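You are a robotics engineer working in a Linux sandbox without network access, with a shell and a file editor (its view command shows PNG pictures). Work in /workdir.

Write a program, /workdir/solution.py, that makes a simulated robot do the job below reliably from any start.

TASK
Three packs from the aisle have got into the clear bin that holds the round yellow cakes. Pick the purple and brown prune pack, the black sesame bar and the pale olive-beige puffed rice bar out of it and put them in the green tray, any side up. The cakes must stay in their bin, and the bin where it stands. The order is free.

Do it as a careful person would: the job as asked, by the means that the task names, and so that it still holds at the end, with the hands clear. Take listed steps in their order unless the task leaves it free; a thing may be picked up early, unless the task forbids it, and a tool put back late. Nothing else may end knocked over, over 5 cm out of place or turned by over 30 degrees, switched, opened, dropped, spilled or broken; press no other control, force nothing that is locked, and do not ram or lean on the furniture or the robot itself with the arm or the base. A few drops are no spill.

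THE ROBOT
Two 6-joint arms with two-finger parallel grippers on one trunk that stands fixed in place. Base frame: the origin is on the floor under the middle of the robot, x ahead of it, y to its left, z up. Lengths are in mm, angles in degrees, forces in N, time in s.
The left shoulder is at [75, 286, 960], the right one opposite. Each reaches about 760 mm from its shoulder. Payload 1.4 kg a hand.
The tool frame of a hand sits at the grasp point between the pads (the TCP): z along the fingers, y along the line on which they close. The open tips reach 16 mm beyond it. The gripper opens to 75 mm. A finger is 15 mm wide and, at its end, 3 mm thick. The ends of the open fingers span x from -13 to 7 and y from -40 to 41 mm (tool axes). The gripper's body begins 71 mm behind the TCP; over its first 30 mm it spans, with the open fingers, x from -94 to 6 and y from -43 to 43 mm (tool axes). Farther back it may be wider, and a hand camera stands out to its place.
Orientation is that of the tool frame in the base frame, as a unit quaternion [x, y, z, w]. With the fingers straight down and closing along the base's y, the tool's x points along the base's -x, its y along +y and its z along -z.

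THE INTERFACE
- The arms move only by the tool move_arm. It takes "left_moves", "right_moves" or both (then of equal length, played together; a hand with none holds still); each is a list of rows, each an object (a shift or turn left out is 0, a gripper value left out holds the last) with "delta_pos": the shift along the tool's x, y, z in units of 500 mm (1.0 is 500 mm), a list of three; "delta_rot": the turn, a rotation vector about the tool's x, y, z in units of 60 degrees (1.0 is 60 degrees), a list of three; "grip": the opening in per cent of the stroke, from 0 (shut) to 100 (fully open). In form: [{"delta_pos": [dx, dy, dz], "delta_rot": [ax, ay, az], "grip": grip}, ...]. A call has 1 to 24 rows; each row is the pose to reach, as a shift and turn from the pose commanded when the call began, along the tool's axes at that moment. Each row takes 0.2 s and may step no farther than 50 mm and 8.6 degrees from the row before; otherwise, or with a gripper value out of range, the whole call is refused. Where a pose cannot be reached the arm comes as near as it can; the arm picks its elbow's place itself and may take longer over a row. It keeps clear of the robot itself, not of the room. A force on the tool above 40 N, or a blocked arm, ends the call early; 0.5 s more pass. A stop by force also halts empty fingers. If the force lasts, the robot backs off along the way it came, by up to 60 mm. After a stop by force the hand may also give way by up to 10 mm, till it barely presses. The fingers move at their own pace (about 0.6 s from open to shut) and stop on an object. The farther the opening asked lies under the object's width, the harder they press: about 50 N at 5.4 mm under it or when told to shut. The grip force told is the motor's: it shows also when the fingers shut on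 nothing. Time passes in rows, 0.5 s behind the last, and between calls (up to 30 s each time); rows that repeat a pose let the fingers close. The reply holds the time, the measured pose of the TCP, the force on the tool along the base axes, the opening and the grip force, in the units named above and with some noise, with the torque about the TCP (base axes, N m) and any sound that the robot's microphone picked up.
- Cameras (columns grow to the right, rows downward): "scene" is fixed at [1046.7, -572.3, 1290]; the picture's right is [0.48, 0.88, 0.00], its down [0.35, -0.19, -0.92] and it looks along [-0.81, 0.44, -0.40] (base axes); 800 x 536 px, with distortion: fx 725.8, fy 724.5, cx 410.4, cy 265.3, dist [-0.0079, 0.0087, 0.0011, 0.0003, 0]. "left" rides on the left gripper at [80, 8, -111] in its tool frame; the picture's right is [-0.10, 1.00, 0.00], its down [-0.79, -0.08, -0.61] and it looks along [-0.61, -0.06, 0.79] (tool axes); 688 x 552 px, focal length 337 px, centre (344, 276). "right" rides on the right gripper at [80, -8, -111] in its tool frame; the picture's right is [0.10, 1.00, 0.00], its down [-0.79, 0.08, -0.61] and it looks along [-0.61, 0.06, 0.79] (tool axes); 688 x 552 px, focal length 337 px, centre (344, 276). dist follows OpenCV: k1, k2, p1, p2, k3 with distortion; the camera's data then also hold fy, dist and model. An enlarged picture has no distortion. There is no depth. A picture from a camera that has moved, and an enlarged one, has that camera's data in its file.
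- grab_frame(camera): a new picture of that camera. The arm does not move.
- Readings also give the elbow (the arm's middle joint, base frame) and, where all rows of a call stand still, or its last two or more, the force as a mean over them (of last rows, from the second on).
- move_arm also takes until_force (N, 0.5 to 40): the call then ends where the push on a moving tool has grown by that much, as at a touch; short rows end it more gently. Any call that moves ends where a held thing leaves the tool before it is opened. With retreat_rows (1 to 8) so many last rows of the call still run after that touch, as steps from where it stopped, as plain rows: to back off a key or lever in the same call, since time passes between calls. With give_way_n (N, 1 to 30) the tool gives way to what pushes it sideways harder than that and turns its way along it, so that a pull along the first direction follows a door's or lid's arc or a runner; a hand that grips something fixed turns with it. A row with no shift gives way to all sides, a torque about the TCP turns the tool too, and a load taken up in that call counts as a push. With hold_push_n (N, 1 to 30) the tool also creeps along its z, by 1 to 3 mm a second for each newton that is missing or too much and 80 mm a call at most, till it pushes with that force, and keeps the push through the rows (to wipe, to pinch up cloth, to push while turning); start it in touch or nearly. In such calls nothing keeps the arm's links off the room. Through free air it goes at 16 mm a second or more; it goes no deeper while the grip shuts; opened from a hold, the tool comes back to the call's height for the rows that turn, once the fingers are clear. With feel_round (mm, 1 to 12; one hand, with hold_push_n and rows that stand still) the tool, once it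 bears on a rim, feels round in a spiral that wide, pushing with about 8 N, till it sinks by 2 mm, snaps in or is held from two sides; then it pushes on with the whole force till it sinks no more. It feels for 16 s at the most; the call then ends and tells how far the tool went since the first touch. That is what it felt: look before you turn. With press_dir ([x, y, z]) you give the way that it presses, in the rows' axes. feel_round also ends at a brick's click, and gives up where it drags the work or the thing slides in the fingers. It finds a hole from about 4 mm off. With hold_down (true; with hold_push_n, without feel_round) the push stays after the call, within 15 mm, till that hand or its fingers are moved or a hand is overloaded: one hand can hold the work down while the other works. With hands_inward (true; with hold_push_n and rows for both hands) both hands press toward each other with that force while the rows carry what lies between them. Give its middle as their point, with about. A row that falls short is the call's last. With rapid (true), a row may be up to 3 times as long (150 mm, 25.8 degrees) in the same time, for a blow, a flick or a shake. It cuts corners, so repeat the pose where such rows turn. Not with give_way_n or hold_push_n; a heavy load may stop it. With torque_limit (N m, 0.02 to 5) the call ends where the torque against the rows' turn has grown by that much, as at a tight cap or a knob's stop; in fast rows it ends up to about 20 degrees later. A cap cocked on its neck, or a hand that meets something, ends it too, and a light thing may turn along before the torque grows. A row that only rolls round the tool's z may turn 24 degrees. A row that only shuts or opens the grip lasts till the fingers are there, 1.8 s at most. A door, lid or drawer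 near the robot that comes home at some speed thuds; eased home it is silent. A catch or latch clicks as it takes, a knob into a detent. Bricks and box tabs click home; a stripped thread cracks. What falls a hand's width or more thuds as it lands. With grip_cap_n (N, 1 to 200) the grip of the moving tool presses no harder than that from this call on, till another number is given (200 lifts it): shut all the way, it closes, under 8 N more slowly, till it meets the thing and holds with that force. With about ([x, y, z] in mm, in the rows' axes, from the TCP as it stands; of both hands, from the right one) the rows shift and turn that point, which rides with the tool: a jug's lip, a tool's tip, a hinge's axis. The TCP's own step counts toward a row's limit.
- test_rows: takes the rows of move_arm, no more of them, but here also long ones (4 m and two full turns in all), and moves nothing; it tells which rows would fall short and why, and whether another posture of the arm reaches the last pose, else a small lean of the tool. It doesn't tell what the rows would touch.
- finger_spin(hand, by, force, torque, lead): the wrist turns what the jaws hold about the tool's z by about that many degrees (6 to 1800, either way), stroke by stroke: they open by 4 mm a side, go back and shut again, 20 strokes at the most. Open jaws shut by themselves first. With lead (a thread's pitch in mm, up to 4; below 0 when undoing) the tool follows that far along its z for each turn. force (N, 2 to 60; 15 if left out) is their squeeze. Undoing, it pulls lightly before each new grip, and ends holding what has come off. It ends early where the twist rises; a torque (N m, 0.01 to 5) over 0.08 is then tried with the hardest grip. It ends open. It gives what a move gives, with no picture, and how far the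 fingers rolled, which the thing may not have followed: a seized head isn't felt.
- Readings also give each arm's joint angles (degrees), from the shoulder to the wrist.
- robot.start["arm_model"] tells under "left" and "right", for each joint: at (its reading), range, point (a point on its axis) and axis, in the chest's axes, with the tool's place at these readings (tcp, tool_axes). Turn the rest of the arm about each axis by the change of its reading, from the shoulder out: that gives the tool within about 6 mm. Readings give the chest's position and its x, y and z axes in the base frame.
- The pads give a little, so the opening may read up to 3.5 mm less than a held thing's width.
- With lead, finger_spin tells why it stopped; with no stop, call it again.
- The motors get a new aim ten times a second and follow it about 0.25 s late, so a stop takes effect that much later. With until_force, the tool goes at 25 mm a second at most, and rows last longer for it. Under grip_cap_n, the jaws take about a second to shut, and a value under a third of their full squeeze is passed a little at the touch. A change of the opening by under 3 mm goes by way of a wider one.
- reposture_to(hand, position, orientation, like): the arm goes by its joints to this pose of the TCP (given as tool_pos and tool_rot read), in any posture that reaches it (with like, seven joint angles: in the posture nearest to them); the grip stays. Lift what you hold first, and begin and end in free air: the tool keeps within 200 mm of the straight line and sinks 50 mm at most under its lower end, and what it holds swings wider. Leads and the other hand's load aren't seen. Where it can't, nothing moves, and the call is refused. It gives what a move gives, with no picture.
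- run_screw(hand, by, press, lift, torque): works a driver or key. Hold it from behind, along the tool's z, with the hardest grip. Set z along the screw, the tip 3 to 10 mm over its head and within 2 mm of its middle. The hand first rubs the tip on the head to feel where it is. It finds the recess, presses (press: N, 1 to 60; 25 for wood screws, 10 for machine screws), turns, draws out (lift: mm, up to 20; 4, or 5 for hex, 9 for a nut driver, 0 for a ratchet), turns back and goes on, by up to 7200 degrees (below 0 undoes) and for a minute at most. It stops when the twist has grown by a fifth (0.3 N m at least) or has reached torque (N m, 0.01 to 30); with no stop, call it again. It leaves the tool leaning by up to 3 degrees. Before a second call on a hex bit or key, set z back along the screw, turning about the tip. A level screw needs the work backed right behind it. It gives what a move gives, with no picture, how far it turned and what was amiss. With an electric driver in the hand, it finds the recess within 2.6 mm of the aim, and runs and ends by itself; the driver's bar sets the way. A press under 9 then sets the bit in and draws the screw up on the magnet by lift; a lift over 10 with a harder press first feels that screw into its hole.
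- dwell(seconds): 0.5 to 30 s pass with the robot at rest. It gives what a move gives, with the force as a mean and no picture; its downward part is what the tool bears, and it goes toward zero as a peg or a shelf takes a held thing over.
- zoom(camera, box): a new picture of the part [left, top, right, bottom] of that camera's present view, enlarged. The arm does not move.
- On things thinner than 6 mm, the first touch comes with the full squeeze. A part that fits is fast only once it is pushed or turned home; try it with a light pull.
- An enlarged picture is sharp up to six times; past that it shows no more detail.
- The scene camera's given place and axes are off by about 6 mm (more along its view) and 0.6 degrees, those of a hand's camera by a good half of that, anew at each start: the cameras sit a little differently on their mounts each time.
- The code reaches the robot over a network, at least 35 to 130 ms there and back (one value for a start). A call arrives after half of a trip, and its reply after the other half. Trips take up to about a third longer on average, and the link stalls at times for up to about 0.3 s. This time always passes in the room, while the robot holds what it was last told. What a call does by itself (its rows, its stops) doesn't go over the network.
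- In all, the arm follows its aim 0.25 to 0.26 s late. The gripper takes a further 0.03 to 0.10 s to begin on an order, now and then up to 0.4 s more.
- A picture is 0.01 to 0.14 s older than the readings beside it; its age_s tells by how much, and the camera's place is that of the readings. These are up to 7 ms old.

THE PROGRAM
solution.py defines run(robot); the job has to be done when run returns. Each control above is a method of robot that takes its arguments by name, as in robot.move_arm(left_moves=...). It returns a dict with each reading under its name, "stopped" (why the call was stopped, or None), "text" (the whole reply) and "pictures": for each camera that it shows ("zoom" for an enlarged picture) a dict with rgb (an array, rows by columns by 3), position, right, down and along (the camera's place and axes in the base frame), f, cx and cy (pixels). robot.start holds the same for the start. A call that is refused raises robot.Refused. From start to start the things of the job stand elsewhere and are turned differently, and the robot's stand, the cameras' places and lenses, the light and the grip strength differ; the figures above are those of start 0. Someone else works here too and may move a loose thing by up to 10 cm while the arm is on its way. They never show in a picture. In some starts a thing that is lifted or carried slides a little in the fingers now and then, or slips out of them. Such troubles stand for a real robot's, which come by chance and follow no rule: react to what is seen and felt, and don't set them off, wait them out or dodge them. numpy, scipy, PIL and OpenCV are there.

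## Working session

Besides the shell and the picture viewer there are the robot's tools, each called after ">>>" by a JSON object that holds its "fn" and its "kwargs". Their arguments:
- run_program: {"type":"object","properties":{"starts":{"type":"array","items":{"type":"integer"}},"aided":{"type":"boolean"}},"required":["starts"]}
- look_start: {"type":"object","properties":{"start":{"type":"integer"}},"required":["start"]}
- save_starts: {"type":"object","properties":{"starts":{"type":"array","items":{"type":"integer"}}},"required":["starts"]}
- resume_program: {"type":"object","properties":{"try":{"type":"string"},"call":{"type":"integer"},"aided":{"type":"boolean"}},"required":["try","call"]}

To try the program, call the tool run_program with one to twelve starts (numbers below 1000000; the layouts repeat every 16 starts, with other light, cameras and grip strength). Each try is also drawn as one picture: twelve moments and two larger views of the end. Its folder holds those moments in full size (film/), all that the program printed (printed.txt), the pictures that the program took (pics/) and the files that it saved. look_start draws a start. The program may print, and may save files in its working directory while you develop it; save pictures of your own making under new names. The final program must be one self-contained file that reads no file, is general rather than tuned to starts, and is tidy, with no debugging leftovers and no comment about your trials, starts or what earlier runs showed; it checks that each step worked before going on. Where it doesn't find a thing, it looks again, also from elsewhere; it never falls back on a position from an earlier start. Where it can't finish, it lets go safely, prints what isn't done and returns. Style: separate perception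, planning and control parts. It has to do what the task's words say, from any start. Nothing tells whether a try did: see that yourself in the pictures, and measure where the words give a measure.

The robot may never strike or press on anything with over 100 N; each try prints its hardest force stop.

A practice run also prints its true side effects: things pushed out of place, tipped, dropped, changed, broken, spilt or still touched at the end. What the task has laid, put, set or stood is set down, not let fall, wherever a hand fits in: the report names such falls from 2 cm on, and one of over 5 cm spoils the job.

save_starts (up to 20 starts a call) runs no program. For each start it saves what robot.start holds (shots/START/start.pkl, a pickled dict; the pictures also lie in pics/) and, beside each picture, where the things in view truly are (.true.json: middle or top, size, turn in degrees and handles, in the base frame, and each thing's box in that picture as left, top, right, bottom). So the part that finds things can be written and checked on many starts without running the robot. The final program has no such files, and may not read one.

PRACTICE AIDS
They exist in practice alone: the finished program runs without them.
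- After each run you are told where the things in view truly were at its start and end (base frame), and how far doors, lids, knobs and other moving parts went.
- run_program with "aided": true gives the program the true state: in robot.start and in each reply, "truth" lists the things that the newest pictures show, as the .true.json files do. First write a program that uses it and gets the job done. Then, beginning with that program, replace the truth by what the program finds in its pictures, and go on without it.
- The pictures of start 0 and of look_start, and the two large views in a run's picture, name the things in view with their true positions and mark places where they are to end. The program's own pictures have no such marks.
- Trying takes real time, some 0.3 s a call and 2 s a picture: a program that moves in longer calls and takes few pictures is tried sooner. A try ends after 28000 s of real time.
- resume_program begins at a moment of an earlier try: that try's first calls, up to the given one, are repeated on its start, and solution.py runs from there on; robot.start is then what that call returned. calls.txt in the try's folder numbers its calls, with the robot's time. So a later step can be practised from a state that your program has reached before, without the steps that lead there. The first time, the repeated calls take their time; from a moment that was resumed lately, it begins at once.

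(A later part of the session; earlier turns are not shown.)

```bash
cd /workdir && ls -la . src dev && cat src/a_head.py
```

```text
.:
total 100
drwxr-xr-x  8 agent agent  4096 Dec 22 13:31 .
drwxr-xr-x 22 root  root   4096 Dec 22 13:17 ..
drwxr-xr-x  3 agent agent  4096 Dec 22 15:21 dev
drwxr-xr-x  2 agent agent  4096 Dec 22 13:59 pics
drwxr-xr-x 28 agent agent  4096 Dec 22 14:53 runs
drwxr-xr-x 18 agent agent  4096 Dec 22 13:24 shots
-rw-r--r--  1 agent agent 68640 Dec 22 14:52 solution.py
drwxr-xr-x  2 agent agent  4096 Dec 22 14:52 src
drwxr-xr-x  3 agent agent  4096 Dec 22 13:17 start0

dev:
total 69860
drwxr-xr-x 3 agent agent     4096 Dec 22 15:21 .
drwxr-xr-x 8 agent agent     4096 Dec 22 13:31 ..
-rw-r--r-- 1 agent agent     5471 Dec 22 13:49 aided1.py
-rw-r--r-- 1 agent agent     4286 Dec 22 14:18 aided2.py
-rw-r--r-- 1 agent agent     1521 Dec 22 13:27 armx.py
-rw-r--r-- 1 agent agent     4078 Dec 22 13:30 ba.py
-rw-r--r-- 1 agent agent 70860402 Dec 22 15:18 binset.pkl
-rw-r--r-- 1 agent agent     1812 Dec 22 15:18 binset.py
-rw-r--r-- 1 agent agent      509 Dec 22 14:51 brief.py
-rwxr-xr-x 1 agent agent      304 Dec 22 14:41 build.sh
-rw-r--r-- 1 agent agent   531798 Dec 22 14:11 calib.pkl
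-rw-r--r-- 1 agent agent     1860 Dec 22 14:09 calib.py
-rw-r--r-- 1 agent agent      651 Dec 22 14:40 chk1.py
-rw-r--r-- 1 agent agent     2197 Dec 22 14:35 common.py
-rw-r--r-- 1 agent agent      317 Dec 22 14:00 data.py
-rw-r--r-- 1 agent agent     1062 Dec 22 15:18 evalb.py
-rw-r--r-- 1 agent agent     1277 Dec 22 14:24 evalh.py
-rw-r--r-- 1 agent agent      781 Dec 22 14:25 evalh2.py
-rw-r--r-- 1 agent agent     1884 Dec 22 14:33 evalp.py
-rw-r--r-- 1 agent agent     1633 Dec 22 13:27 explore1.py
-rw-r--r-- 1 agent agent     1621 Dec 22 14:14 jfit.pkl
-rw-r--r-- 1 agent agent     1753 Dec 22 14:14 jfit.py
-rw-r--r-- 1 agent agent     1640 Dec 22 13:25 kin.py
-rw-r--r-- 1 agent agent      822 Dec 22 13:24 mont.py
-rw-r--r-- 1 agent agent      997 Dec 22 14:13 mount.pkl
-rw-r--r-- 1 agent agent     1253 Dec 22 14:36 plansim.py
-rw-r--r-- 1 agent agent     3351 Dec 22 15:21 replay.py
-rw-r--r-- 1 agent agent      284 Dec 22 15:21 rpshow.py
-rw-r--r-- 1 agent agent     1641 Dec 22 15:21 show.py
-rw-r--r-- 1 agent agent      378 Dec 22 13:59 showlog.py
drwxr-xr-x 2 agent agent     4096 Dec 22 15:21 src_v1
-rw-r--r-- 1 agent agent      772 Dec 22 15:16 t1.py
-rw-r--r-- 1 agent agent      715 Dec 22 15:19 t2.py
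-rw-r--r-- 1 agent agent     4324 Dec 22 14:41 tail.py

src:
total 84
drwxr-xr-x 2 agent agent  4096 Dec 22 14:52 .
drwxr-xr-x 8 agent agent  4096 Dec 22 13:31 ..
-rw-r--r-- 1 agent agent  6817 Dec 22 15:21 a_head.py
-rw-r--r-- 1 agent agent 27864 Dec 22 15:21 b_see.py
-rw-r--r-- 1 agent agent  4843 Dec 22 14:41 c_kin.py
-rw-r--r-- 1 agent agent 12654 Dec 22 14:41 d_plan.py
-rw-r--r-- 1 agent agent 13105 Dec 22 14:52 e_ctl.py
"""Move the three stray packs out of the cake bin and set them down in the green tray.

Lengths are in mm and angles in degrees.  A pose is a 4 x 4 matrix in the base frame.
"""
from dataclasses import dataclass, field, replace
from functools import partial

import cv2
import numpy as np
from scipy.spatial import ConvexHull, KDTree
from scipy.spatial.transform import Rotation

# ======================================================================================
# The things of the job
# ======================================================================================

PRUNE, SESAME, RICE = "prune pack", "sesame bar", "puffed rice bar"
CAKE, TRAY, BIN = "cake", "tray", "bin"
PACKS = (RICE, SESAME, PRUNE)
SIZE = {PRUNE: (104, 56, 22), SESAME: (104, 52, 21), RICE: (104, 58, 28),
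        CAKE: (96, 74, 30), TRAY: (210, 190, 30), BIN: (320, 220, 125)}
TRAY_TAPER, TRAY_CORNER = 2.0, 10.0
WALL = 3.0                          # thickness of the walls of the bin and the tray
COUNTER_Z = 800.0
FLOOR_Z = COUNTER_Z + 3.5           # inside the bin and the tray
RIM_Z = COUNTER_Z + SIZE[BIN][2]
FRONT_RIM_Z = COUNTER_Z + 88        # the bin's front wall is lower than the others

STROKE = 75.0                       # full opening of a gripper
TIP = 16.0                          # how far the fingertips reach beyond the TCP


# ======================================================================================
# Geometry
# ======================================================================================

def turn(vector):
    """Rotation matrices from rotation vectors in degrees."""
    vector = np.asarray(vector, float)
    flat = Rotation.from_rotvec(vector.reshape(-1, 3), degrees=True).as_matrix()
    return flat.reshape(vector.shape + (3,))


def turn_vector(matrix):
    return Rotation.from_matrix(matrix).as_rotvec(degrees=True)


def about(axis, angle):
    """Rotation matrices about the axis "x", "y" or "z"."""
    return turn(np.multiply.outer(angle, np.eye(3)["xyz".index(axis)]))


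def make_pose(axes, position):
    axes, position = np.asarray(axes, float), np.asarray(position, float)
    pose = np.zeros(np.broadcast_shapes(axes.shape[:-2], position.shape[:-1]) + (4, 4))
    pose[..., :3, :3], pose[..., :3, 3], pose[..., 3, 3] = axes, position, 1
    return pose


def shifted(pose, shift):
    return make_pose(pose[..., :3, :3], pose[..., :3, 3] + shift)


def corrected(pose, correction):
    """A pose turned on the spot by the axes of the correction, and shifted by its position."""
    return make_pose(correction[:3, :3] @ pose[..., :3, :3], pose[..., :3, 3] + correction[:3, 3])


def correction_from(pose, wanted):
    return make_pose(wanted[:3, :3] @ pose[:3, :3].T, wanted[:3, 3] - pose[:3, 3])


def uncorrected(pose, correction):
    return corrected(pose, make_pose(correction[:3, :3].T, -correction[:3, 3]))


def apply(pose, points):
    """Points (n x 3) given in the frame of each pose, in the base frame."""
    return points @ np.swapaxes(pose[..., :3, :3], -1, -2) + pose[..., None, :3, 3]


def between(start, goal, share):
    """The poses at shares of the straight way from one pose to another."""
    share = np.asarray(share, float)[..., None]
    swing = turn_vector(goal[:3, :3] @ start[:3, :3].T)
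    return make_pose(turn(share * swing) @ start[:3, :3], start[:3, 3] + share * (goal - start)[:3, 3])


def angle_between(first, second):
    trace = (first[..., :3, :3] * second[..., :3, :3]).sum((-1, -2))
    return np.degrees(np.arccos(np.clip((trace - 1) / 2, -1, 1)))


def level_distance(first, second):
    return np.linalg.norm(first[..., :2, 3] - second[..., :2, 3], axis=-1)


def tool_axes(heading, lean=0.0):
    """Fingers down with the camera's side toward heading, and that side raised by lean."""
    return about("z", heading) @ about("x", 180.0) @ about("y", lean)


def grid(*values):
    """Every combination of the values, one in each row."""
    return np.stack(np.meshgrid(*values, indexing="ij"), -1).reshape(-1, len(values)).astype(float)


def flat_poses(xy, height, yaw):
    """Level poses at every one of the places, turned by every one of the angles."""
    positions = np.c_[np.reshape(xy, (-1, 2)), np.full(np.size(xy) // 2, height)]
    return make_pose(about("z", np.ravel(yaw)), positions[:, None]).reshape(-1, 4, 4)


def yaw_of(pose):
    return np.degrees(np.arctan2(pose[..., 1, 0], pose[..., 0, 0]))


def box_distance(over):
    """Signed distance from a box, given how far a point lies beyond each pair of its faces."""
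    return np.linalg.norm(np.maximum(over, 0), axis=-1) + np.minimum(over.max(-1), 0)


def finger_points(opening, side):
    """Points on one finger, in the tool frame."""
    points = []
    for z in np.linspace(TIP, -66, 10):
        heel = np.interp(-z, [-TIP, 0, 20, 40, 56], [-10, -18, -30, -52, -94])
        thickness = np.interp(-z, [-TIP, 11, 48], [3.5, 6.5, 24])
        across = np.linspace(heel, 7, int((7 - heel) // 12) + 2)
        points.append(grid(across, side * (opening / 2 + np.array([0, thickness])), [z]))
    return np.vstack(points)


def palm_points(opening):
    """Points on the gripper's body, in the tool frame."""
    wide = max(opening / 2 + 24, 43)
    return np.vstack([grid(np.linspace(-94, 7, 9), np.linspace(-wide, wide, 10), [-66]),
                      grid([7], [-43, 0, 43], [-59]),
                      grid([-94, -44, 7], [-43, 0, 43], [-86, -101])])


@dataclass
class Thing:
    kind: str
    pose: np.ndarray        # of its middle, with x along its length
    score: float = 1.0      # how well the picture bore it out
    shown: float = 1.0      # the share of it that was in view

    @property
    def xy(self):
        return self.pose[:2, 3]

    @property
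    def half(self):
        return np.array(SIZE[self.kind]) / 2

    def local(self, points):
        return (points - self.pose[:3, 3]) @ self.pose[:3, :3]

    def outside_by(self, points):
        """Signed distance of points from the thing's outline, seen from above."""
        return box_distance(np.abs(self.local(points)[..., :2]) - self.half[:2])

    def holds(self, other):
        return self.outside_by(other.pose[:3, 3]) < 0

    def corners(self):
        return apply(self.pose, grid([-1, 1], [-1, 1], [0]) * self.half)


@dataclass
class Layout:
    """Where the things are, as far as that is known."""
    packs: dict = field(default_factory=dict)           # those that lie somewhere, by kind
    holders: dict = field(default_factory=dict)         # the bin and the tray, by kind
    cakes: list = field(default_factory=list)
    goods: np.ndarray = field(default_factory=lambda: np.zeros((0, 3)))     # places of other wares

    def loose(self, but=None):
        return self.cakes + [pack for kind, pack in self.packs.items() if kind != but]
```

```bash
cd /workdir && cat src/b_see.py | head -420
```

```text
# ======================================================================================
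# Perception
# ======================================================================================

PALE, GREY, BLACK, PURPLE, BROWN, RUST, ORANGE, OLIVE, GREEN, OTHER, HIDDEN = range(11)

# Ranges of hue, saturation and brightness, all reckoned against the colour of the counter.
PALETTE = {GREY: ((-180, 180), (0, 0.17), (0, 9)),
           PALE: ((-180, 180), (0, 0.17), (0.72, 9)),
           BLACK: ((-180, 180), (0, 0.22), (0, 0.53)),
           PURPLE: ((30, 85), (0.15, 9), (0, 1.05)),
           BROWN: ((-58, 20), (0.11, 0.46), (0, 0.9)),
           RUST: ((-48, -10), (0.46, 9), (0, 9)),
           ORANGE: ((-78, -48), (0.42, 9), (0.62, 9)),
           OLIVE: ((-122, -68), (0.12, 0.5), (0.3, 1.02)),
           GREEN: ((-170, -135), (0.2, 9), (0, 1.0))}
KEY_COLOURS = {RICE: [OLIVE], SESAME: [BLACK], PRUNE: [PURPLE, BROWN], CAKE: [ORANGE]}
TILT_ERROR, HEIGHT_ERROR = 4.0, 14.0      # how far a hand usually is from its readings


def grown(mask, size):
    return cv2.dilate(np.uint8(mask), cv2.getStructuringElement(cv2.MORPH_ELLIPSE, (size, size))) > 0


class View:
    """A picture from a hand camera, with every pixel named by its colour."""

    def __init__(self, picture, tool, seat, screens):
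        """The screens are clouds of points, in the tool frame, around whatever hides a part of it."""
        self.tool, self.camera = tool, tool @ seat
        self.focus, self.centre = picture["f"], np.array([picture["cx"], picture["cy"]])
        self.rgb = cv2.GaussianBlur(np.float32(picture["rgb"]), (0, 0), 1.2) + 4
        hidden = np.zeros(self.rgb.shape[:2], np.uint8)
        for points in screens:
            cv2.fillConvexPoly(hidden, cv2.convexHull(np.int32(self.pixels(apply(tool, points)))), 1)
        hidden = grown(hidden, 15)
        hidden[[0, -1]] = hidden[:, [0, -1]] = True
        self.unscreened = self.name_colours(hidden)
        self.colours = np.where(hidden, HIDDEN, self.unscreened)

    def name_colours(self, hidden):
        """The grey gripper tells the colour cast, and the counter the brightness."""
        height, width = hidden.shape
        gripper = self.rgb[-height // 7:, width * 2 // 5:width * 3 // 5].mean((0, 1))
        balanced = self.rgb / np.float32(gripper / gripper[1] * [1.03, 1, 0.93])
        shown = balanced[~hidden][::7]
        neutral = shown[shown.max(1) < 1.13 * shown.min(1)].max(1)
        red, green, blue = cv2.split(balanced)
        chroma = np.log(red / green) + 1j * np.log(blue / green)
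        brightness = np.maximum.reduce([red, green, blue]) / max(np.percentile(np.r_[neutral, 0], 80), 130)
        measures = np.angle(chroma, deg=True), np.abs(chroma), brightness
        colours = np.full(hidden.shape, OTHER, np.uint8)
        for colour, ranges in PALETTE.items():
            fits = [(low <= measure) & (measure <= high) for measure, (low, high) in zip(measures, ranges)]
            colours[np.all(fits, 0)] = colour
        return colours

    def move(self, motion):
        self.tool, self.camera = motion @ self.tool, motion @ self.camera

    def pixels(self, points):
        seen = (points - self.camera[:3, 3]) @ self.camera[:3, :3]
        return self.centre + self.focus * seen[..., :2] / np.maximum(seen[..., 2:], 1)

    def rays(self, pixels):
        return np.c_[(pixels - self.centre) / self.focus, np.ones(len(pixels))] @ self.camera[:3, :3].T

    def places(self, pixels, height):
        """Where the rays of the pixels come down to a height."""
        rays = self.rays(pixels)
        return self.camera[:3, 3] + rays * (height - self.camera[2, 3]) / np.minimum(rays[:, 2:], -0.01)

    def meet(self, rays, poses, height):
        """Where rays from the camera meet a level in the frame of each pose, given in that frame."""
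        rays, eye = rays @ poses[:, :3, :3], (self.camera[:3, 3] - poses[:, None, :3, 3]) @ poses[:, :3, :3]
        return eye[..., :2] + rays[..., :2] * (height - eye[..., 2:]) / np.minimum(rays[..., 2:], -0.01)

    def slant(self, points):
        """How far from straight down the points are seen."""
        away = points - self.camera[:3, 3]
        return np.degrees(np.arctan2(np.linalg.norm(away[..., :2], axis=-1), -away[..., 2]))

    @staticmethod
    def sample(image, pixels):
        column, row = np.moveaxis(np.rint(pixels).astype(int), -1, 0)
        return image[row.clip(0, image.shape[0] - 1), column.clip(0, image.shape[1] - 1)]

    def colours_at(self, points):
        return self.sample(self.colours, self.pixels(points))

    def places_of(self, colours, height, spacing, blur=7):
        """A lattice of the places at a height that lie on or beside a patch of the colours."""
        patch = cv2.blur(np.float32(np.isin(self.colours, colours)), (blur, blur))[::3, ::3] > 0.6
        places = self.places(np.argwhere(patch)[:, ::-1] * 3, height)
        cells = np.unique(np.rint(places[self.slant(places) < 58, :2] / spacing), axis=0)
        return np.unique((cells[:, None] + grid([-1, 0, 1], [-1, 0, 1])).reshape(-1, 2), axis=0) * spacing


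class HandCamera:
    """Turns pictures into views, and learns from the fingertips how it sits on its mount."""

    def __init__(self, picture, tool):
        self.mount = np.linalg.inv(tool) @ self.given_pose(picture)
        self.offsets = []

    @staticmethod
    def given_pose(picture):
        axes = Rotation.from_matrix(np.transpose([picture["right"], picture["down"], picture["along"]]))
        return make_pose(axes.as_matrix(), picture["position"])

    def tool_reading(self, picture):
        return self.given_pose(picture) @ np.linalg.inv(self.mount)

    def view(self, picture, tool, opening, load=None):
        """The load is a cloud of points around what the hand holds, in the tool frame."""
        screens = [finger_points(opening, -1), finger_points(opening, 1), palm_points(opening)]
        screens += [] if load is None else [load]
        view = View(picture, tool, self.seat(), screens)
        if load is None and opening > 60:
            self.sight_fingertips(view, opening)
            view.camera = tool @ self.seat()
        return view

    def seat(self):
        return shifted(self.mount, np.median(self.offsets, axis=0) if self.offsets else 0)

    def sight_fingertips(self, view, opening):
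        tips = grid([6], [-opening / 2 - 1.6, opening / 2 + 1.6], [TIP])
        pixels = [self.apex(view, *pixel) for pixel in np.rint(view.pixels(apply(view.tool, tips))).astype(int)]
        if None in pixels:
            return
        rays = view.rays(np.array(pixels)) @ view.tool[:3, :3]
        across = np.vstack([np.cross(np.eye(3), ray) for ray in rays])
        wanted = np.cross(rays, tips - self.mount[:3, 3]).ravel()
        offset = np.linalg.lstsq(across, wanted, rcond=None)[0]
        if np.linalg.norm(across @ offset - wanted) < 1 and np.linalg.norm(offset) < 15:
            self.offsets.append(offset)

    @staticmethod
    def apex(view, column, row, reach=26):
        """The pixel at the point of the finger near this one, if the point stands out clearly."""
        dark = view.unscreened[row - reach:row + 2 * reach, column - reach:column + reach] == BLACK
        _, patches = cv2.connectedComponents(np.uint8(dark))
        finger = dark & (patches == np.bincount(patches[-1][dark[-1]], minlength=1).argmax())
        widths = finger.sum(1)
        top = np.argmax(widths >= 2)
        if not (0 < top < 2 * reach and 4 <= widths[top + 3] <= 11 and 10 <= widths[top + 14] <= 22):
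            return None
        return column - reach + np.flatnonzero(finger[top + 2]).mean(), row - reach + top - 0.5


def refine(rate, poses, spread, rounds, keep, brood):
    """The best pose and its rating, bred from the given poses by ever smaller random changes.

    The spread gives the first changes: three shifts and three turns, along a pose's own axes.
    """
    chance, ratings = np.random.default_rng(0), rate(poses)
    for shrink in np.geomspace(1, 0.15, rounds):
        best = np.argsort(-ratings)[:keep]
        changes = chance.normal(size=(brood, 6)) * chance.choice([0.2, 1], (brood, 6)) * spread * shrink
        young = poses[np.resize(best, brood)] @ make_pose(turn(changes[:, 3:]), changes[:, :3])
        poses, ratings = np.concatenate([poses[best], young]), np.r_[ratings[best], rate(young)]
    return poses[ratings.argmax()], ratings.max()


def clusters(poses, ratings, count, radius):
    """Groups of the best rated poses, each around another place."""
    groups = []
    while len(poses) and len(groups) < count:
        near = np.linalg.norm(poses[:, :2, 3] - poses[ratings.argmax(), :2, 3], axis=1) < radius
        groups.append(poses[near][np.argsort(-ratings[near])[:20]])
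        poses, ratings = poses[~near], ratings[~near]
    return groups


class Stencil:
    """Points on and around a pack, each with what every colour there says for or against it."""

    def __init__(self, kind, spacing):
        half = np.array(SIZE[kind][:2]) / 2
        steps = (np.arange(spacing / 2, size + 12, spacing) for size in half)
        self.points = grid(*(np.r_[-step, step] for step in steps), [0])
        x, y = self.points[:, :2].T
        self.body = (np.abs(x) < half[0]) & (np.abs(y) < half[1])
        self.votes = np.zeros((len(x), HIDDEN + 1))
        self.votes[self.body, :HIDDEN] = np.where(np.abs(y[self.body, None]) < 14, -0.7, -0.35)
        waist = self.body & (np.abs(y) > 8), {PALE: -0.1, GREEN: -0.1}       # a gripped pack stays narrow
        for zone, votes in [waist, *self.zones(kind, x, y)]:
            for colour, vote in votes.items():
                self.votes[zone, colour] = vote
        central = 1.2 - 0.15 * (x / half[0]) ** 2 - 0.45 * (y / half[1]) ** 2
        self.votes *= np.where(self.body, central, 1)[:, None] / self.body.sum()

        side, along, out = grid([-1, 1], np.linspace(-40, 40, 7), half[1] + [8, 16]).T
        self.flanks = np.c_[along, side * out, 0 * side]
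        self.ground = np.zeros(HIDDEN + 1)
        self.ground[[PALE, GREEN]] = 1
        self.ground[[OLIVE, PURPLE, ORANGE]] = 0.5
        self.ground[[BROWN, GREY, HIDDEN]] = 0.17
        self.ground[KEY_COLOURS[kind]] = 0

    def zones(self, kind, x, y):
        body, around = self.body, ~self.body
        if kind == RICE:
            label = (np.abs(x) < 27) & (np.abs(y) < 17)
            return [(body, {OLIVE: 1, GREY: -0.3}), (label, {PALE: 0.5, GREY: 0.5, OTHER: 0.3}),
                    (around, {OLIVE: -0.7})]
        if kind == SESAME:
            lettering = (np.abs(x) < 42) & (np.abs(y) < 20)
            return [(body, {BLACK: 1, GREY: 0}), (lettering, {GREY: 0.7, PALE: 0.3, OTHER: 0}),
                    (around, {BLACK: -1, OTHER: -0.5})]
        if kind == PRUNE:
            return [(body, {PURPLE: 0.5, BROWN: 0.7, RUST: 0, GREY: -0.1, BLACK: -0.2, OTHER: -0.2}),
                    (body & (x > 12), {PURPLE: 1.6, BROWN: 0.2}),
                    (around, {PURPLE: -1, BROWN: -0.5, OTHER: -0.5})]
        return [(body, dict.fromkeys((PALE, GREY, BROWN, RUST, OTHER), 0)),
                (np.hypot(x, y) < 29, {ORANGE: 1.8, PALE: -0.5, GREY: -0.5, OTHER: -0.5}),
                (body & (np.abs(x) > 30), {RUST: 1.2, BROWN: 0.8}), (around, {ORANGE: -1, OTHER: -0.5})]

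    def rate(self, view, poses):
        colours = view.colours_at(apply(poses, self.points))
        return self.votes[np.arange(len(self.points)), colours].sum(-1)

    def lies_free(self, view, poses):
        """From 0 to 1: how surely counter or tray shows on both sides, not the floor or a heap."""
        ground = self.ground[view.colours_at(apply(poses, self.flanks))]
        return np.minimum(ground.reshape(ground.shape[:-1] + (2, -1)).mean(-1).min(-1) / 0.3, 1)

    def shown(self, view, poses):
        return (view.colours_at(apply(poses, self.points[self.body])) != HIDDEN).mean(-1)


def find_packs(view, kind, possible=None, last=None):
    """Whatever looks like a lying pack of that kind, the best first.

    possible tells of poses whether the pack could lie there; last is where it lay before.
    """
    rough, fine = Stencil(kind, 10), Stencil(kind, 2.5)
    height = FLOOR_Z + SIZE[kind][2] / 2
    seeds = [] if last is None else [last.pose[None]]
    poses = flat_poses(view.places_of(KEY_COLOURS[kind], height, 12), height,
                       np.arange(0, 360 if kind == PRUNE else 180, 20))
    poses = poses[possible(poses)] if possible and len(poses) else poses
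    if len(poses):
        ratings = rough.rate(view, poses)
        seeds += clusters(poses[ratings > 0.1], ratings[ratings > 0.1], 8 if kind == CAKE else 3, 50)

    found = []
    for seed in seeds:
        pose, rating = refine(lambda trials: fine.rate(view, trials), seed, (6, 6, 0, 0, 0, 9), 8, 4, 32)
        if view.slant(pose[:3, 3]) < 52:
            found.append(Thing(kind, pose, rating, fine.shown(view, pose)))
    return sorted(found, key=lambda thing: -thing.score)


def find_cakes(view):
    cakes = []
    for cake in find_packs(view, CAKE):
        if cake.shown > 0.55 and cake.score > 0.42 * cake.shown and not any(other.holds(cake) for other in cakes):
            cakes.append(cake)
    return cakes


def unlikeliness(poses, kind, last):
    """Squared deviations of poses of the bin or the tray from standing level where it last stood."""
    tilt = np.degrees(np.linalg.norm(poses[:, 2, :2], axis=1))
    total = (tilt / TILT_ERROR) ** 2 + ((poses[:, 2, 3] - COUNTER_Z - SIZE[kind][2] / 2) / HEIGHT_ERROR) ** 2
    if last is not None:
        twist = (yaw_of(poses) - yaw_of(last.pose) + 180) % 360 - 180
        change = (level_distance(poses, last.pose) / 20) ** 2 + (twist / 5) ** 2
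        total += 3 * np.log1p(change / 3)
    return total


def skewed(view, poses, pivot, count):
    """Poses tilted and raised at random in such a way that the pivot keeps its place in the picture."""
    errors = np.random.default_rng(0).normal(size=(count, 6)) * [TILT_ERROR, TILT_ERROR, 2, 3, 3, HEIGHT_ERROR]
    swing, toward_eye = turn(errors[:, :3]), view.camera[:3, 3] - pivot
    shift = errors[:, 3:] * [1, 1, 0] + errors[:, 5:] * toward_eye / toward_eye[2]
    return make_pose(swing, pivot + shift - swing @ pivot) @ poses[np.arange(count) % len(poses)]


def best_of(poses, rate, count):
    ratings = np.concatenate([rate(part) for part in np.array_split(poses, len(poses) // 2000 + 1)])
    return poses[np.argsort(-ratings)[:count]]


def tray_outline(view):
    """Rays along the outside of the tray's green, and which of them graze its true edge."""
    green = view.colours == GREEN
    solid = ~grown(~green, 17)
    _, patches = cv2.connectedComponents(np.uint8(grown(~grown(~green, 5), 5)))
    sizes = np.bincount(patches[solid], minlength=1)
    if sizes.max() < 300:
        return None
    green = np.isin(patches, np.flatnonzero(sizes > sizes.max() / 30))
    hull = cv2.fillConvexPoly(np.uint8(green), cv2.convexHull(cv2.findNonZero(np.uint8(green))), 1)
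    outline = np.argwhere(green & grown(~green, 3) & grown(hull == 0, 7))[:, ::-1]
    outline = outline[np.random.default_rng(0).permutation(len(outline))[:200]]
    return view.rays(outline), ~view.sample(grown(view.colours == HIDDEN, 9), outline)


def find_tray(view, last):
    """The tray as it appears from the view's camera pose, with its tilt and height, or None."""
    height, half = COUNTER_Z + SIZE[TRAY][2] / 2, np.array(SIZE[TRAY]) / 2
    outline, places = tray_outline(view), view.places_of([GREEN], height, 16, blur=15)
    if outline is None or outline[1].sum() < 40 or not len(places):
        return None
    rays, true_edge = outline

    def misfits(poses, count=None):
        outside = np.min([box_distance(np.abs(view.meet(rays[:count], poses, level)) - half[:2] + inset + TRAY_CORNER)
                          for level, inset in ((half[2], 0), (-half[2], TRAY_TAPER))], 0) - TRAY_CORNER
        return np.where(true_edge[:count], np.abs(outside), np.maximum(outside, 0))

    def rate(poses, scale=1.5, count=None):
        inside = view.colours_at(apply(poses, grid([-90, 0, 90], [-80, 0, 80], [0])))
        return (-40 * np.log1p((misfits(poses, count) / scale) ** 2).mean(-1)
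                - 2 * (inside == PALE).sum(-1) - unlikeliness(poses, TRAY, last))

    seeds = best_of(flat_poses(places, height, np.arange(-90, 90, 9) + (yaw_of(last.pose) if last else 0)),
                    lambda poses: rate(poses, 8, 50), 12)
    seeds = skewed(view, np.array([*seeds, *([last.pose] if last else [])]), np.r_[np.median(places, 0), height], 3000)
    seeds = best_of(seeds, lambda poses: rate(poses, 4, 80), 200)
    lengthwise = np.abs(seeds[:, :3, 0] @ seeds[0, :3, 0]) > 0.7
    pose, _ = max((refine(rate, seeds[group], (5, 5, 7, 2.5, 2.5, 2), 16, 10, 100)
                   for group in (lengthwise, ~lengthwise) if group.any()), key=lambda result: result[1])
    rim = grid(np.linspace(-1, 1, 9), np.linspace(-1, 1, 9), [1])
    rim = apply(pose, rim[np.abs(rim[:, :2]).max(1) == 1] * half)
    return Thing(TRAY, pose, (misfits(pose[None])[0, true_edge] < 2.5).mean(),
                 (view.colours_at(rim) != HIDDEN).mean())


class BinEdges:
    """The faint marks of the clear bin: its rims are dark lines, and its walls dim the counter."""

    def __init__(self, view, spacing, reach):
        self.view, self.reach = view, reach
        self.light = cv2.GaussianBlur(np.log(view.rgb[..., 0]), (0, 0), reach / 6)
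        self.darkest = cv2.erode(self.light, np.ones((reach - 4, reach - 4)))
        self.plain = ~grown(~np.isin(view.colours, (PALE, GREY, BLACK, GREEN)), 9)
        x, y = np.array(SIZE[BIN][:2]) / 2 - WALL / 2
        top, front, inner_x, inner_y = RIM_Z - FLOOR_Z, FRONT_RIM_Z - FLOOR_Z, x - WALL / 2, y - WALL / 2
        lines = [((x, -y, top), (x, y, top))]
        for side in (-1, 1):
            lines += [((35 - x, side * y, top), (x, side * y, top)),
                      ((-x, side * y, 1), (-x, side * y, front)),
                      ((side * inner_x, -y, 0), (side * inner_x, y, 0)),
                      ((-x, side * inner_y, 0), (x, side * inner_y, 0))]
        chains = [np.linspace(a, b, int(np.linalg.norm(np.subtract(a, b)) / spacing) + 1) for a, b in lines]
        self.points = np.vstack([(chain[:-1] + chain[1:]) / 2 for chain in chains])
        self.ahead = np.vstack([chain[1:] for chain in chains])

    def agreement(self, floors):
        """How well the picture bears out a bin with the middle of its floor at each pose."""
        view = self.view
        here, ahead, above = (view.pixels(apply(floors, points))
                              for points in (self.points, self.ahead, self.points + [0, 0, 5]))
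        across = (ahead - here)[..., ::-1] * [1, -1]
        toward_wall = np.sign((across * (above - here)).sum(-1))
        across *= (self.reach * toward_wall / (np.linalg.norm(across, axis=-1) + 1e-9))[..., None]
        bare, dimmed = view.sample(self.light, here - across), view.sample(self.light, here + across)
        step = view.sample(self.light, here - across / 2) - view.sample(self.light, here + across / 2)
        line = np.maximum(np.minimum(bare, dimmed) - view.sample(self.darkest, here) - 0.012, 0)
        contrast = np.where(self.points[:, 2] == 0, step, line) / 0.05
        return (2 * contrast / (1 + contrast ** 2) * view.sample(self.plain, here)).mean(-1)

    def shown(self, floor):
        return self.view.sample(self.plain, self.view.pixels(apply(floor, self.points))).mean()


def find_bin(view, contents, layout, level):
    """The bin as it appears from the view's camera pose: around its contents, and beside them as before.

    Unless it is asked for level, it is found with its tilt and height.
    """
    last, half = layout.holders.get(BIN), np.array(SIZE[BIN]) / 2
    rise = make_pose(np.eye(3), [0, 0, COUNTER_Z + half[2] - FLOOR_Z])
    rays = np.reshape([thing.corners() for thing in contents], (-1, 3)) - view.camera[:3, 3]
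    known = [(index, last.local(old.pose[:3, 3])[:2]) for index, new in enumerate(contents) for old in layout.loose()
             if last and old.kind == new.kind and level_distance(old.pose, new.pose) < 70]

    def rate(floors, edges=None):
        places = view.meet(rays, floors, 12).reshape(len(floors), len(contents), 4, 2)
        beyond = (np.abs(places) - half[:2]).max((2, 3)).clip(0, 25).sum(1)
        astray = sum(np.log1p((np.linalg.norm(places[:, index].mean(1) - xy, axis=1).clip(0, 20) / 3) ** 2)
                     for index, xy in known)
        return ((edges.agreement(floors) if edges else 0) - 0.003 * beyond - 0.02 * astray
                - 0.005 * unlikeliness(floors @ rise, BIN, last))

    rough, fine = BinEdges(view, 18, 8), BinEdges(view, 8, 5)
    if last is None:
        steps = np.arange(-130, 131, 10)
        floors = flat_poses(contents[0].xy + grid(steps, steps), FLOOR_Z, np.arange(-90, 91, 4))
    else:
        steps = np.arange(-65, 66, 5) if known else np.arange(-36, 37, 3)
        floors = flat_poses(last.xy + grid(steps, steps), FLOOR_Z, yaw_of(last.pose) + np.arange(-6, 7, 2))
    floors = best_of(best_of(floors, rate, 5000), lambda trials: rate(trials, rough), 30 if known else 300)
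    if not level:
        pivot = np.mean([thing.pose[:3, 3] for thing in contents] or floors[:, :3, 3], 0)
        floors = best_of(skewed(view, floors, pivot, 10000 if known else 40000), lambda trials: rate(trials, rough), 2000)
    spread = (4, 4, 0, 0, 0, 1.2) if level else (4, 4, 5, 2, 2, 1.2)
    floor, _ = refine(lambda trials: rate(trials, fine), floors, spread, 12, 20, 60 if level else 240)
    return Thing(BIN, floor @ rise, fine.agreement(floor) / max(fine.shown(floor), 0.1), fine.shown(floor))


def levelled(thing):
    """The bin or the tray stood upright on the counter where it was seen."""
    foot = apply(thing.pose, thing.half[None] * [0, 0, -1])[0]
    return replace(thing, pose=flat_poses(foot[:2], COUNTER_Z + thing.half[2], yaw_of(thing.pose))[0])


class Tracker:
    """Keeps the layout up to date from one view to the next.

    A hand is not quite where it reads, and by how much changes with the arm's posture.  So each
    view is first moved till the bin or the tray in it stands where it is known to stand.
    """

    def __init__(self):
```

```bash
cd /workdir && cat src/b_see.py | tail -n +421
```

```text
        self.layout = Layout()

    def update(self, view, reading, holder, held):
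        """Take in a view of one holder, made at a reading of the tool's pose with a pack held or None."""
        sighted = self.sight_tray(view, reading) if holder == TRAY else self.sight_bin(view, reading)
        if sighted:
            for kind in PACKS:
                if kind != held:
                    self.sight_pack(view, kind, self.layout.holders[holder])
        return sighted

    def anchor(self, view, reading, seen):
        """Line the view up with a seen holder.  If that takes too large a shift, the holder was moved."""
        last = self.layout.holders.get(seen.kind)
        motion = (last or levelled(seen)).pose @ np.linalg.inv(seen.pose)
        tool = motion @ view.tool
        twist = turn_vector(tool[:3, :3] @ reading[:3, :3].T)[2]
        if last is None or level_distance(tool, reading) > 42 or abs(twist) > 12:
            swing = about("z", -twist)
            motion = make_pose(swing, (reading[:3, 3] - swing @ tool[:3, 3]) * [1, 1, 0]) @ motion
            self.move_holder(replace(seen, pose=motion @ seen.pose))
        view.move(motion)

    def move_holder(self, holder):
        last = self.layout.holders.get(holder.kind, holder)
        for thing in filter(last.holds, self.layout.loose()):
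            thing.pose = holder.pose @ np.linalg.inv(last.pose) @ thing.pose
        self.layout.holders[holder.kind] = holder

    def sight_tray(self, view, reading):
        layout, last = self.layout, self.layout.holders.get(TRAY)
        seen = find_tray(view, last)
        if seen is None or seen.score < 0.85 or seen.shown < (0.2 if last else 0.5):
            return False
        self.anchor(view, reading, seen)
        if last is None:
            places = view.places_of([OTHER], COUNTER_Z, 15, blur=21)
            places = np.c_[places, np.full(len(places), COUNTER_Z)]
            layout.goods = places[np.abs(layout.holders[TRAY].outside_by(places) - 125) < 125]
        if BIN in layout.holders and seen.shown > 0.4 and view.camera[2, 3] > RIM_Z + 130:
            seen = find_bin(view, self.contents(view), layout, level=True)
            if seen.score > 0.5 and seen.shown > 0.12:
                self.move_holder(seen)
        return True

    def sight_bin(self, view, reading):
        layout, contents = self.layout, self.contents(view)
        if not contents:
            return False
        seen = find_bin(view, contents, layout, level=False) if view.camera[2, 3] > RIM_Z + 130 else None
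        if seen is None or seen.score < 0.5 or seen.shown < 0.4:
            if BIN not in layout.holders:
                return False
            seen = find_bin(view, contents, layout, level=True)
        self.anchor(view, reading, seen)
        cakes = [cake for cake in find_cakes(view) if layout.holders[BIN].holds(cake)]
        hidden = [old for old in layout.cakes if Stencil(CAKE, 10).shown(view, old.pose) < 0.85]
        layout.cakes = hidden + [cake for cake in cakes if not any(old.holds(cake) for old in hidden)]
        return True

    def contents(self, view):
        """The cakes and the packs that plainly show in the bin; while that is unknown, the cakes tell it."""
        cakes, last = find_cakes(view), self.layout.holders.get(BIN)
        if last is None and not cakes:
            return []

        def near(kind, poses):
            places = poses[:, :3, 3]
            inside = last.outside_by(places) < 10 if last else cakes[0].outside_by(places) < 230
            return inside & (Stencil(kind, 10).lies_free(view, poses) > 0.55)

        packs = [pack for kind in PACKS for pack in find_packs(view, kind, partial(near, kind))[:1]]
        return [thing for thing in cakes + packs if thing.score > 0.35 and thing.shown > (0.85 if last else 0.7)]

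    def sight_pack(self, view, kind, holder):
        """Find a pack in the viewed holder or, if it is missing, on the open counter."""
        layout, last, stencil = self.layout, self.layout.packs.get(kind), Stencil(kind, 10)
        if last and any(other.holds(last) for other in layout.holders.values() if other is not holder):
            return
        if last and (stencil.shown(view, last.pose) < 0.7 or view.slant(last.pose[:3, 3]) > 48):
            return

        def inside(poses):
            return holder.outside_by(poses[..., :3, 3]) < (20 if holder.kind == TRAY else -15)

        def on_counter(poses):
            return self.between_holders(poses[..., :3, 3]) & (stencil.lies_free(view, poses) > 0.95)

        def credit(pack):
            if last and level_distance(pack.pose, last.pose) < 30:
                return pack.score + 0.1
            if inside(pack.pose):
                return pack.score * (1 if holder.kind == TRAY else 0.5 + 0.5 * stencil.lies_free(view, pack.pose))
            return 0.7 * pack.score * (pack.shown > 0.85 and on_counter(pack.pose))

        for possible in (inside, on_counter):
            pack = max(find_packs(view, kind, possible, last), key=credit, default=None)
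            if pack and credit(pack) > 0.22:
                layout.packs[kind] = pack
                return
        layout.packs.pop(kind, None)

    def between_holders(self, places):
        """Whether places lie on the stretch of counter that the bin and the tray take up."""
        corners = np.vstack([holder.corners()[:, :2] for holder in self.layout.holders.values()])
        faces = ConvexHull(corners).equations
        return (places[..., :2] @ faces[:, :2].T + faces[:, 2]).max(-1) < 80
```

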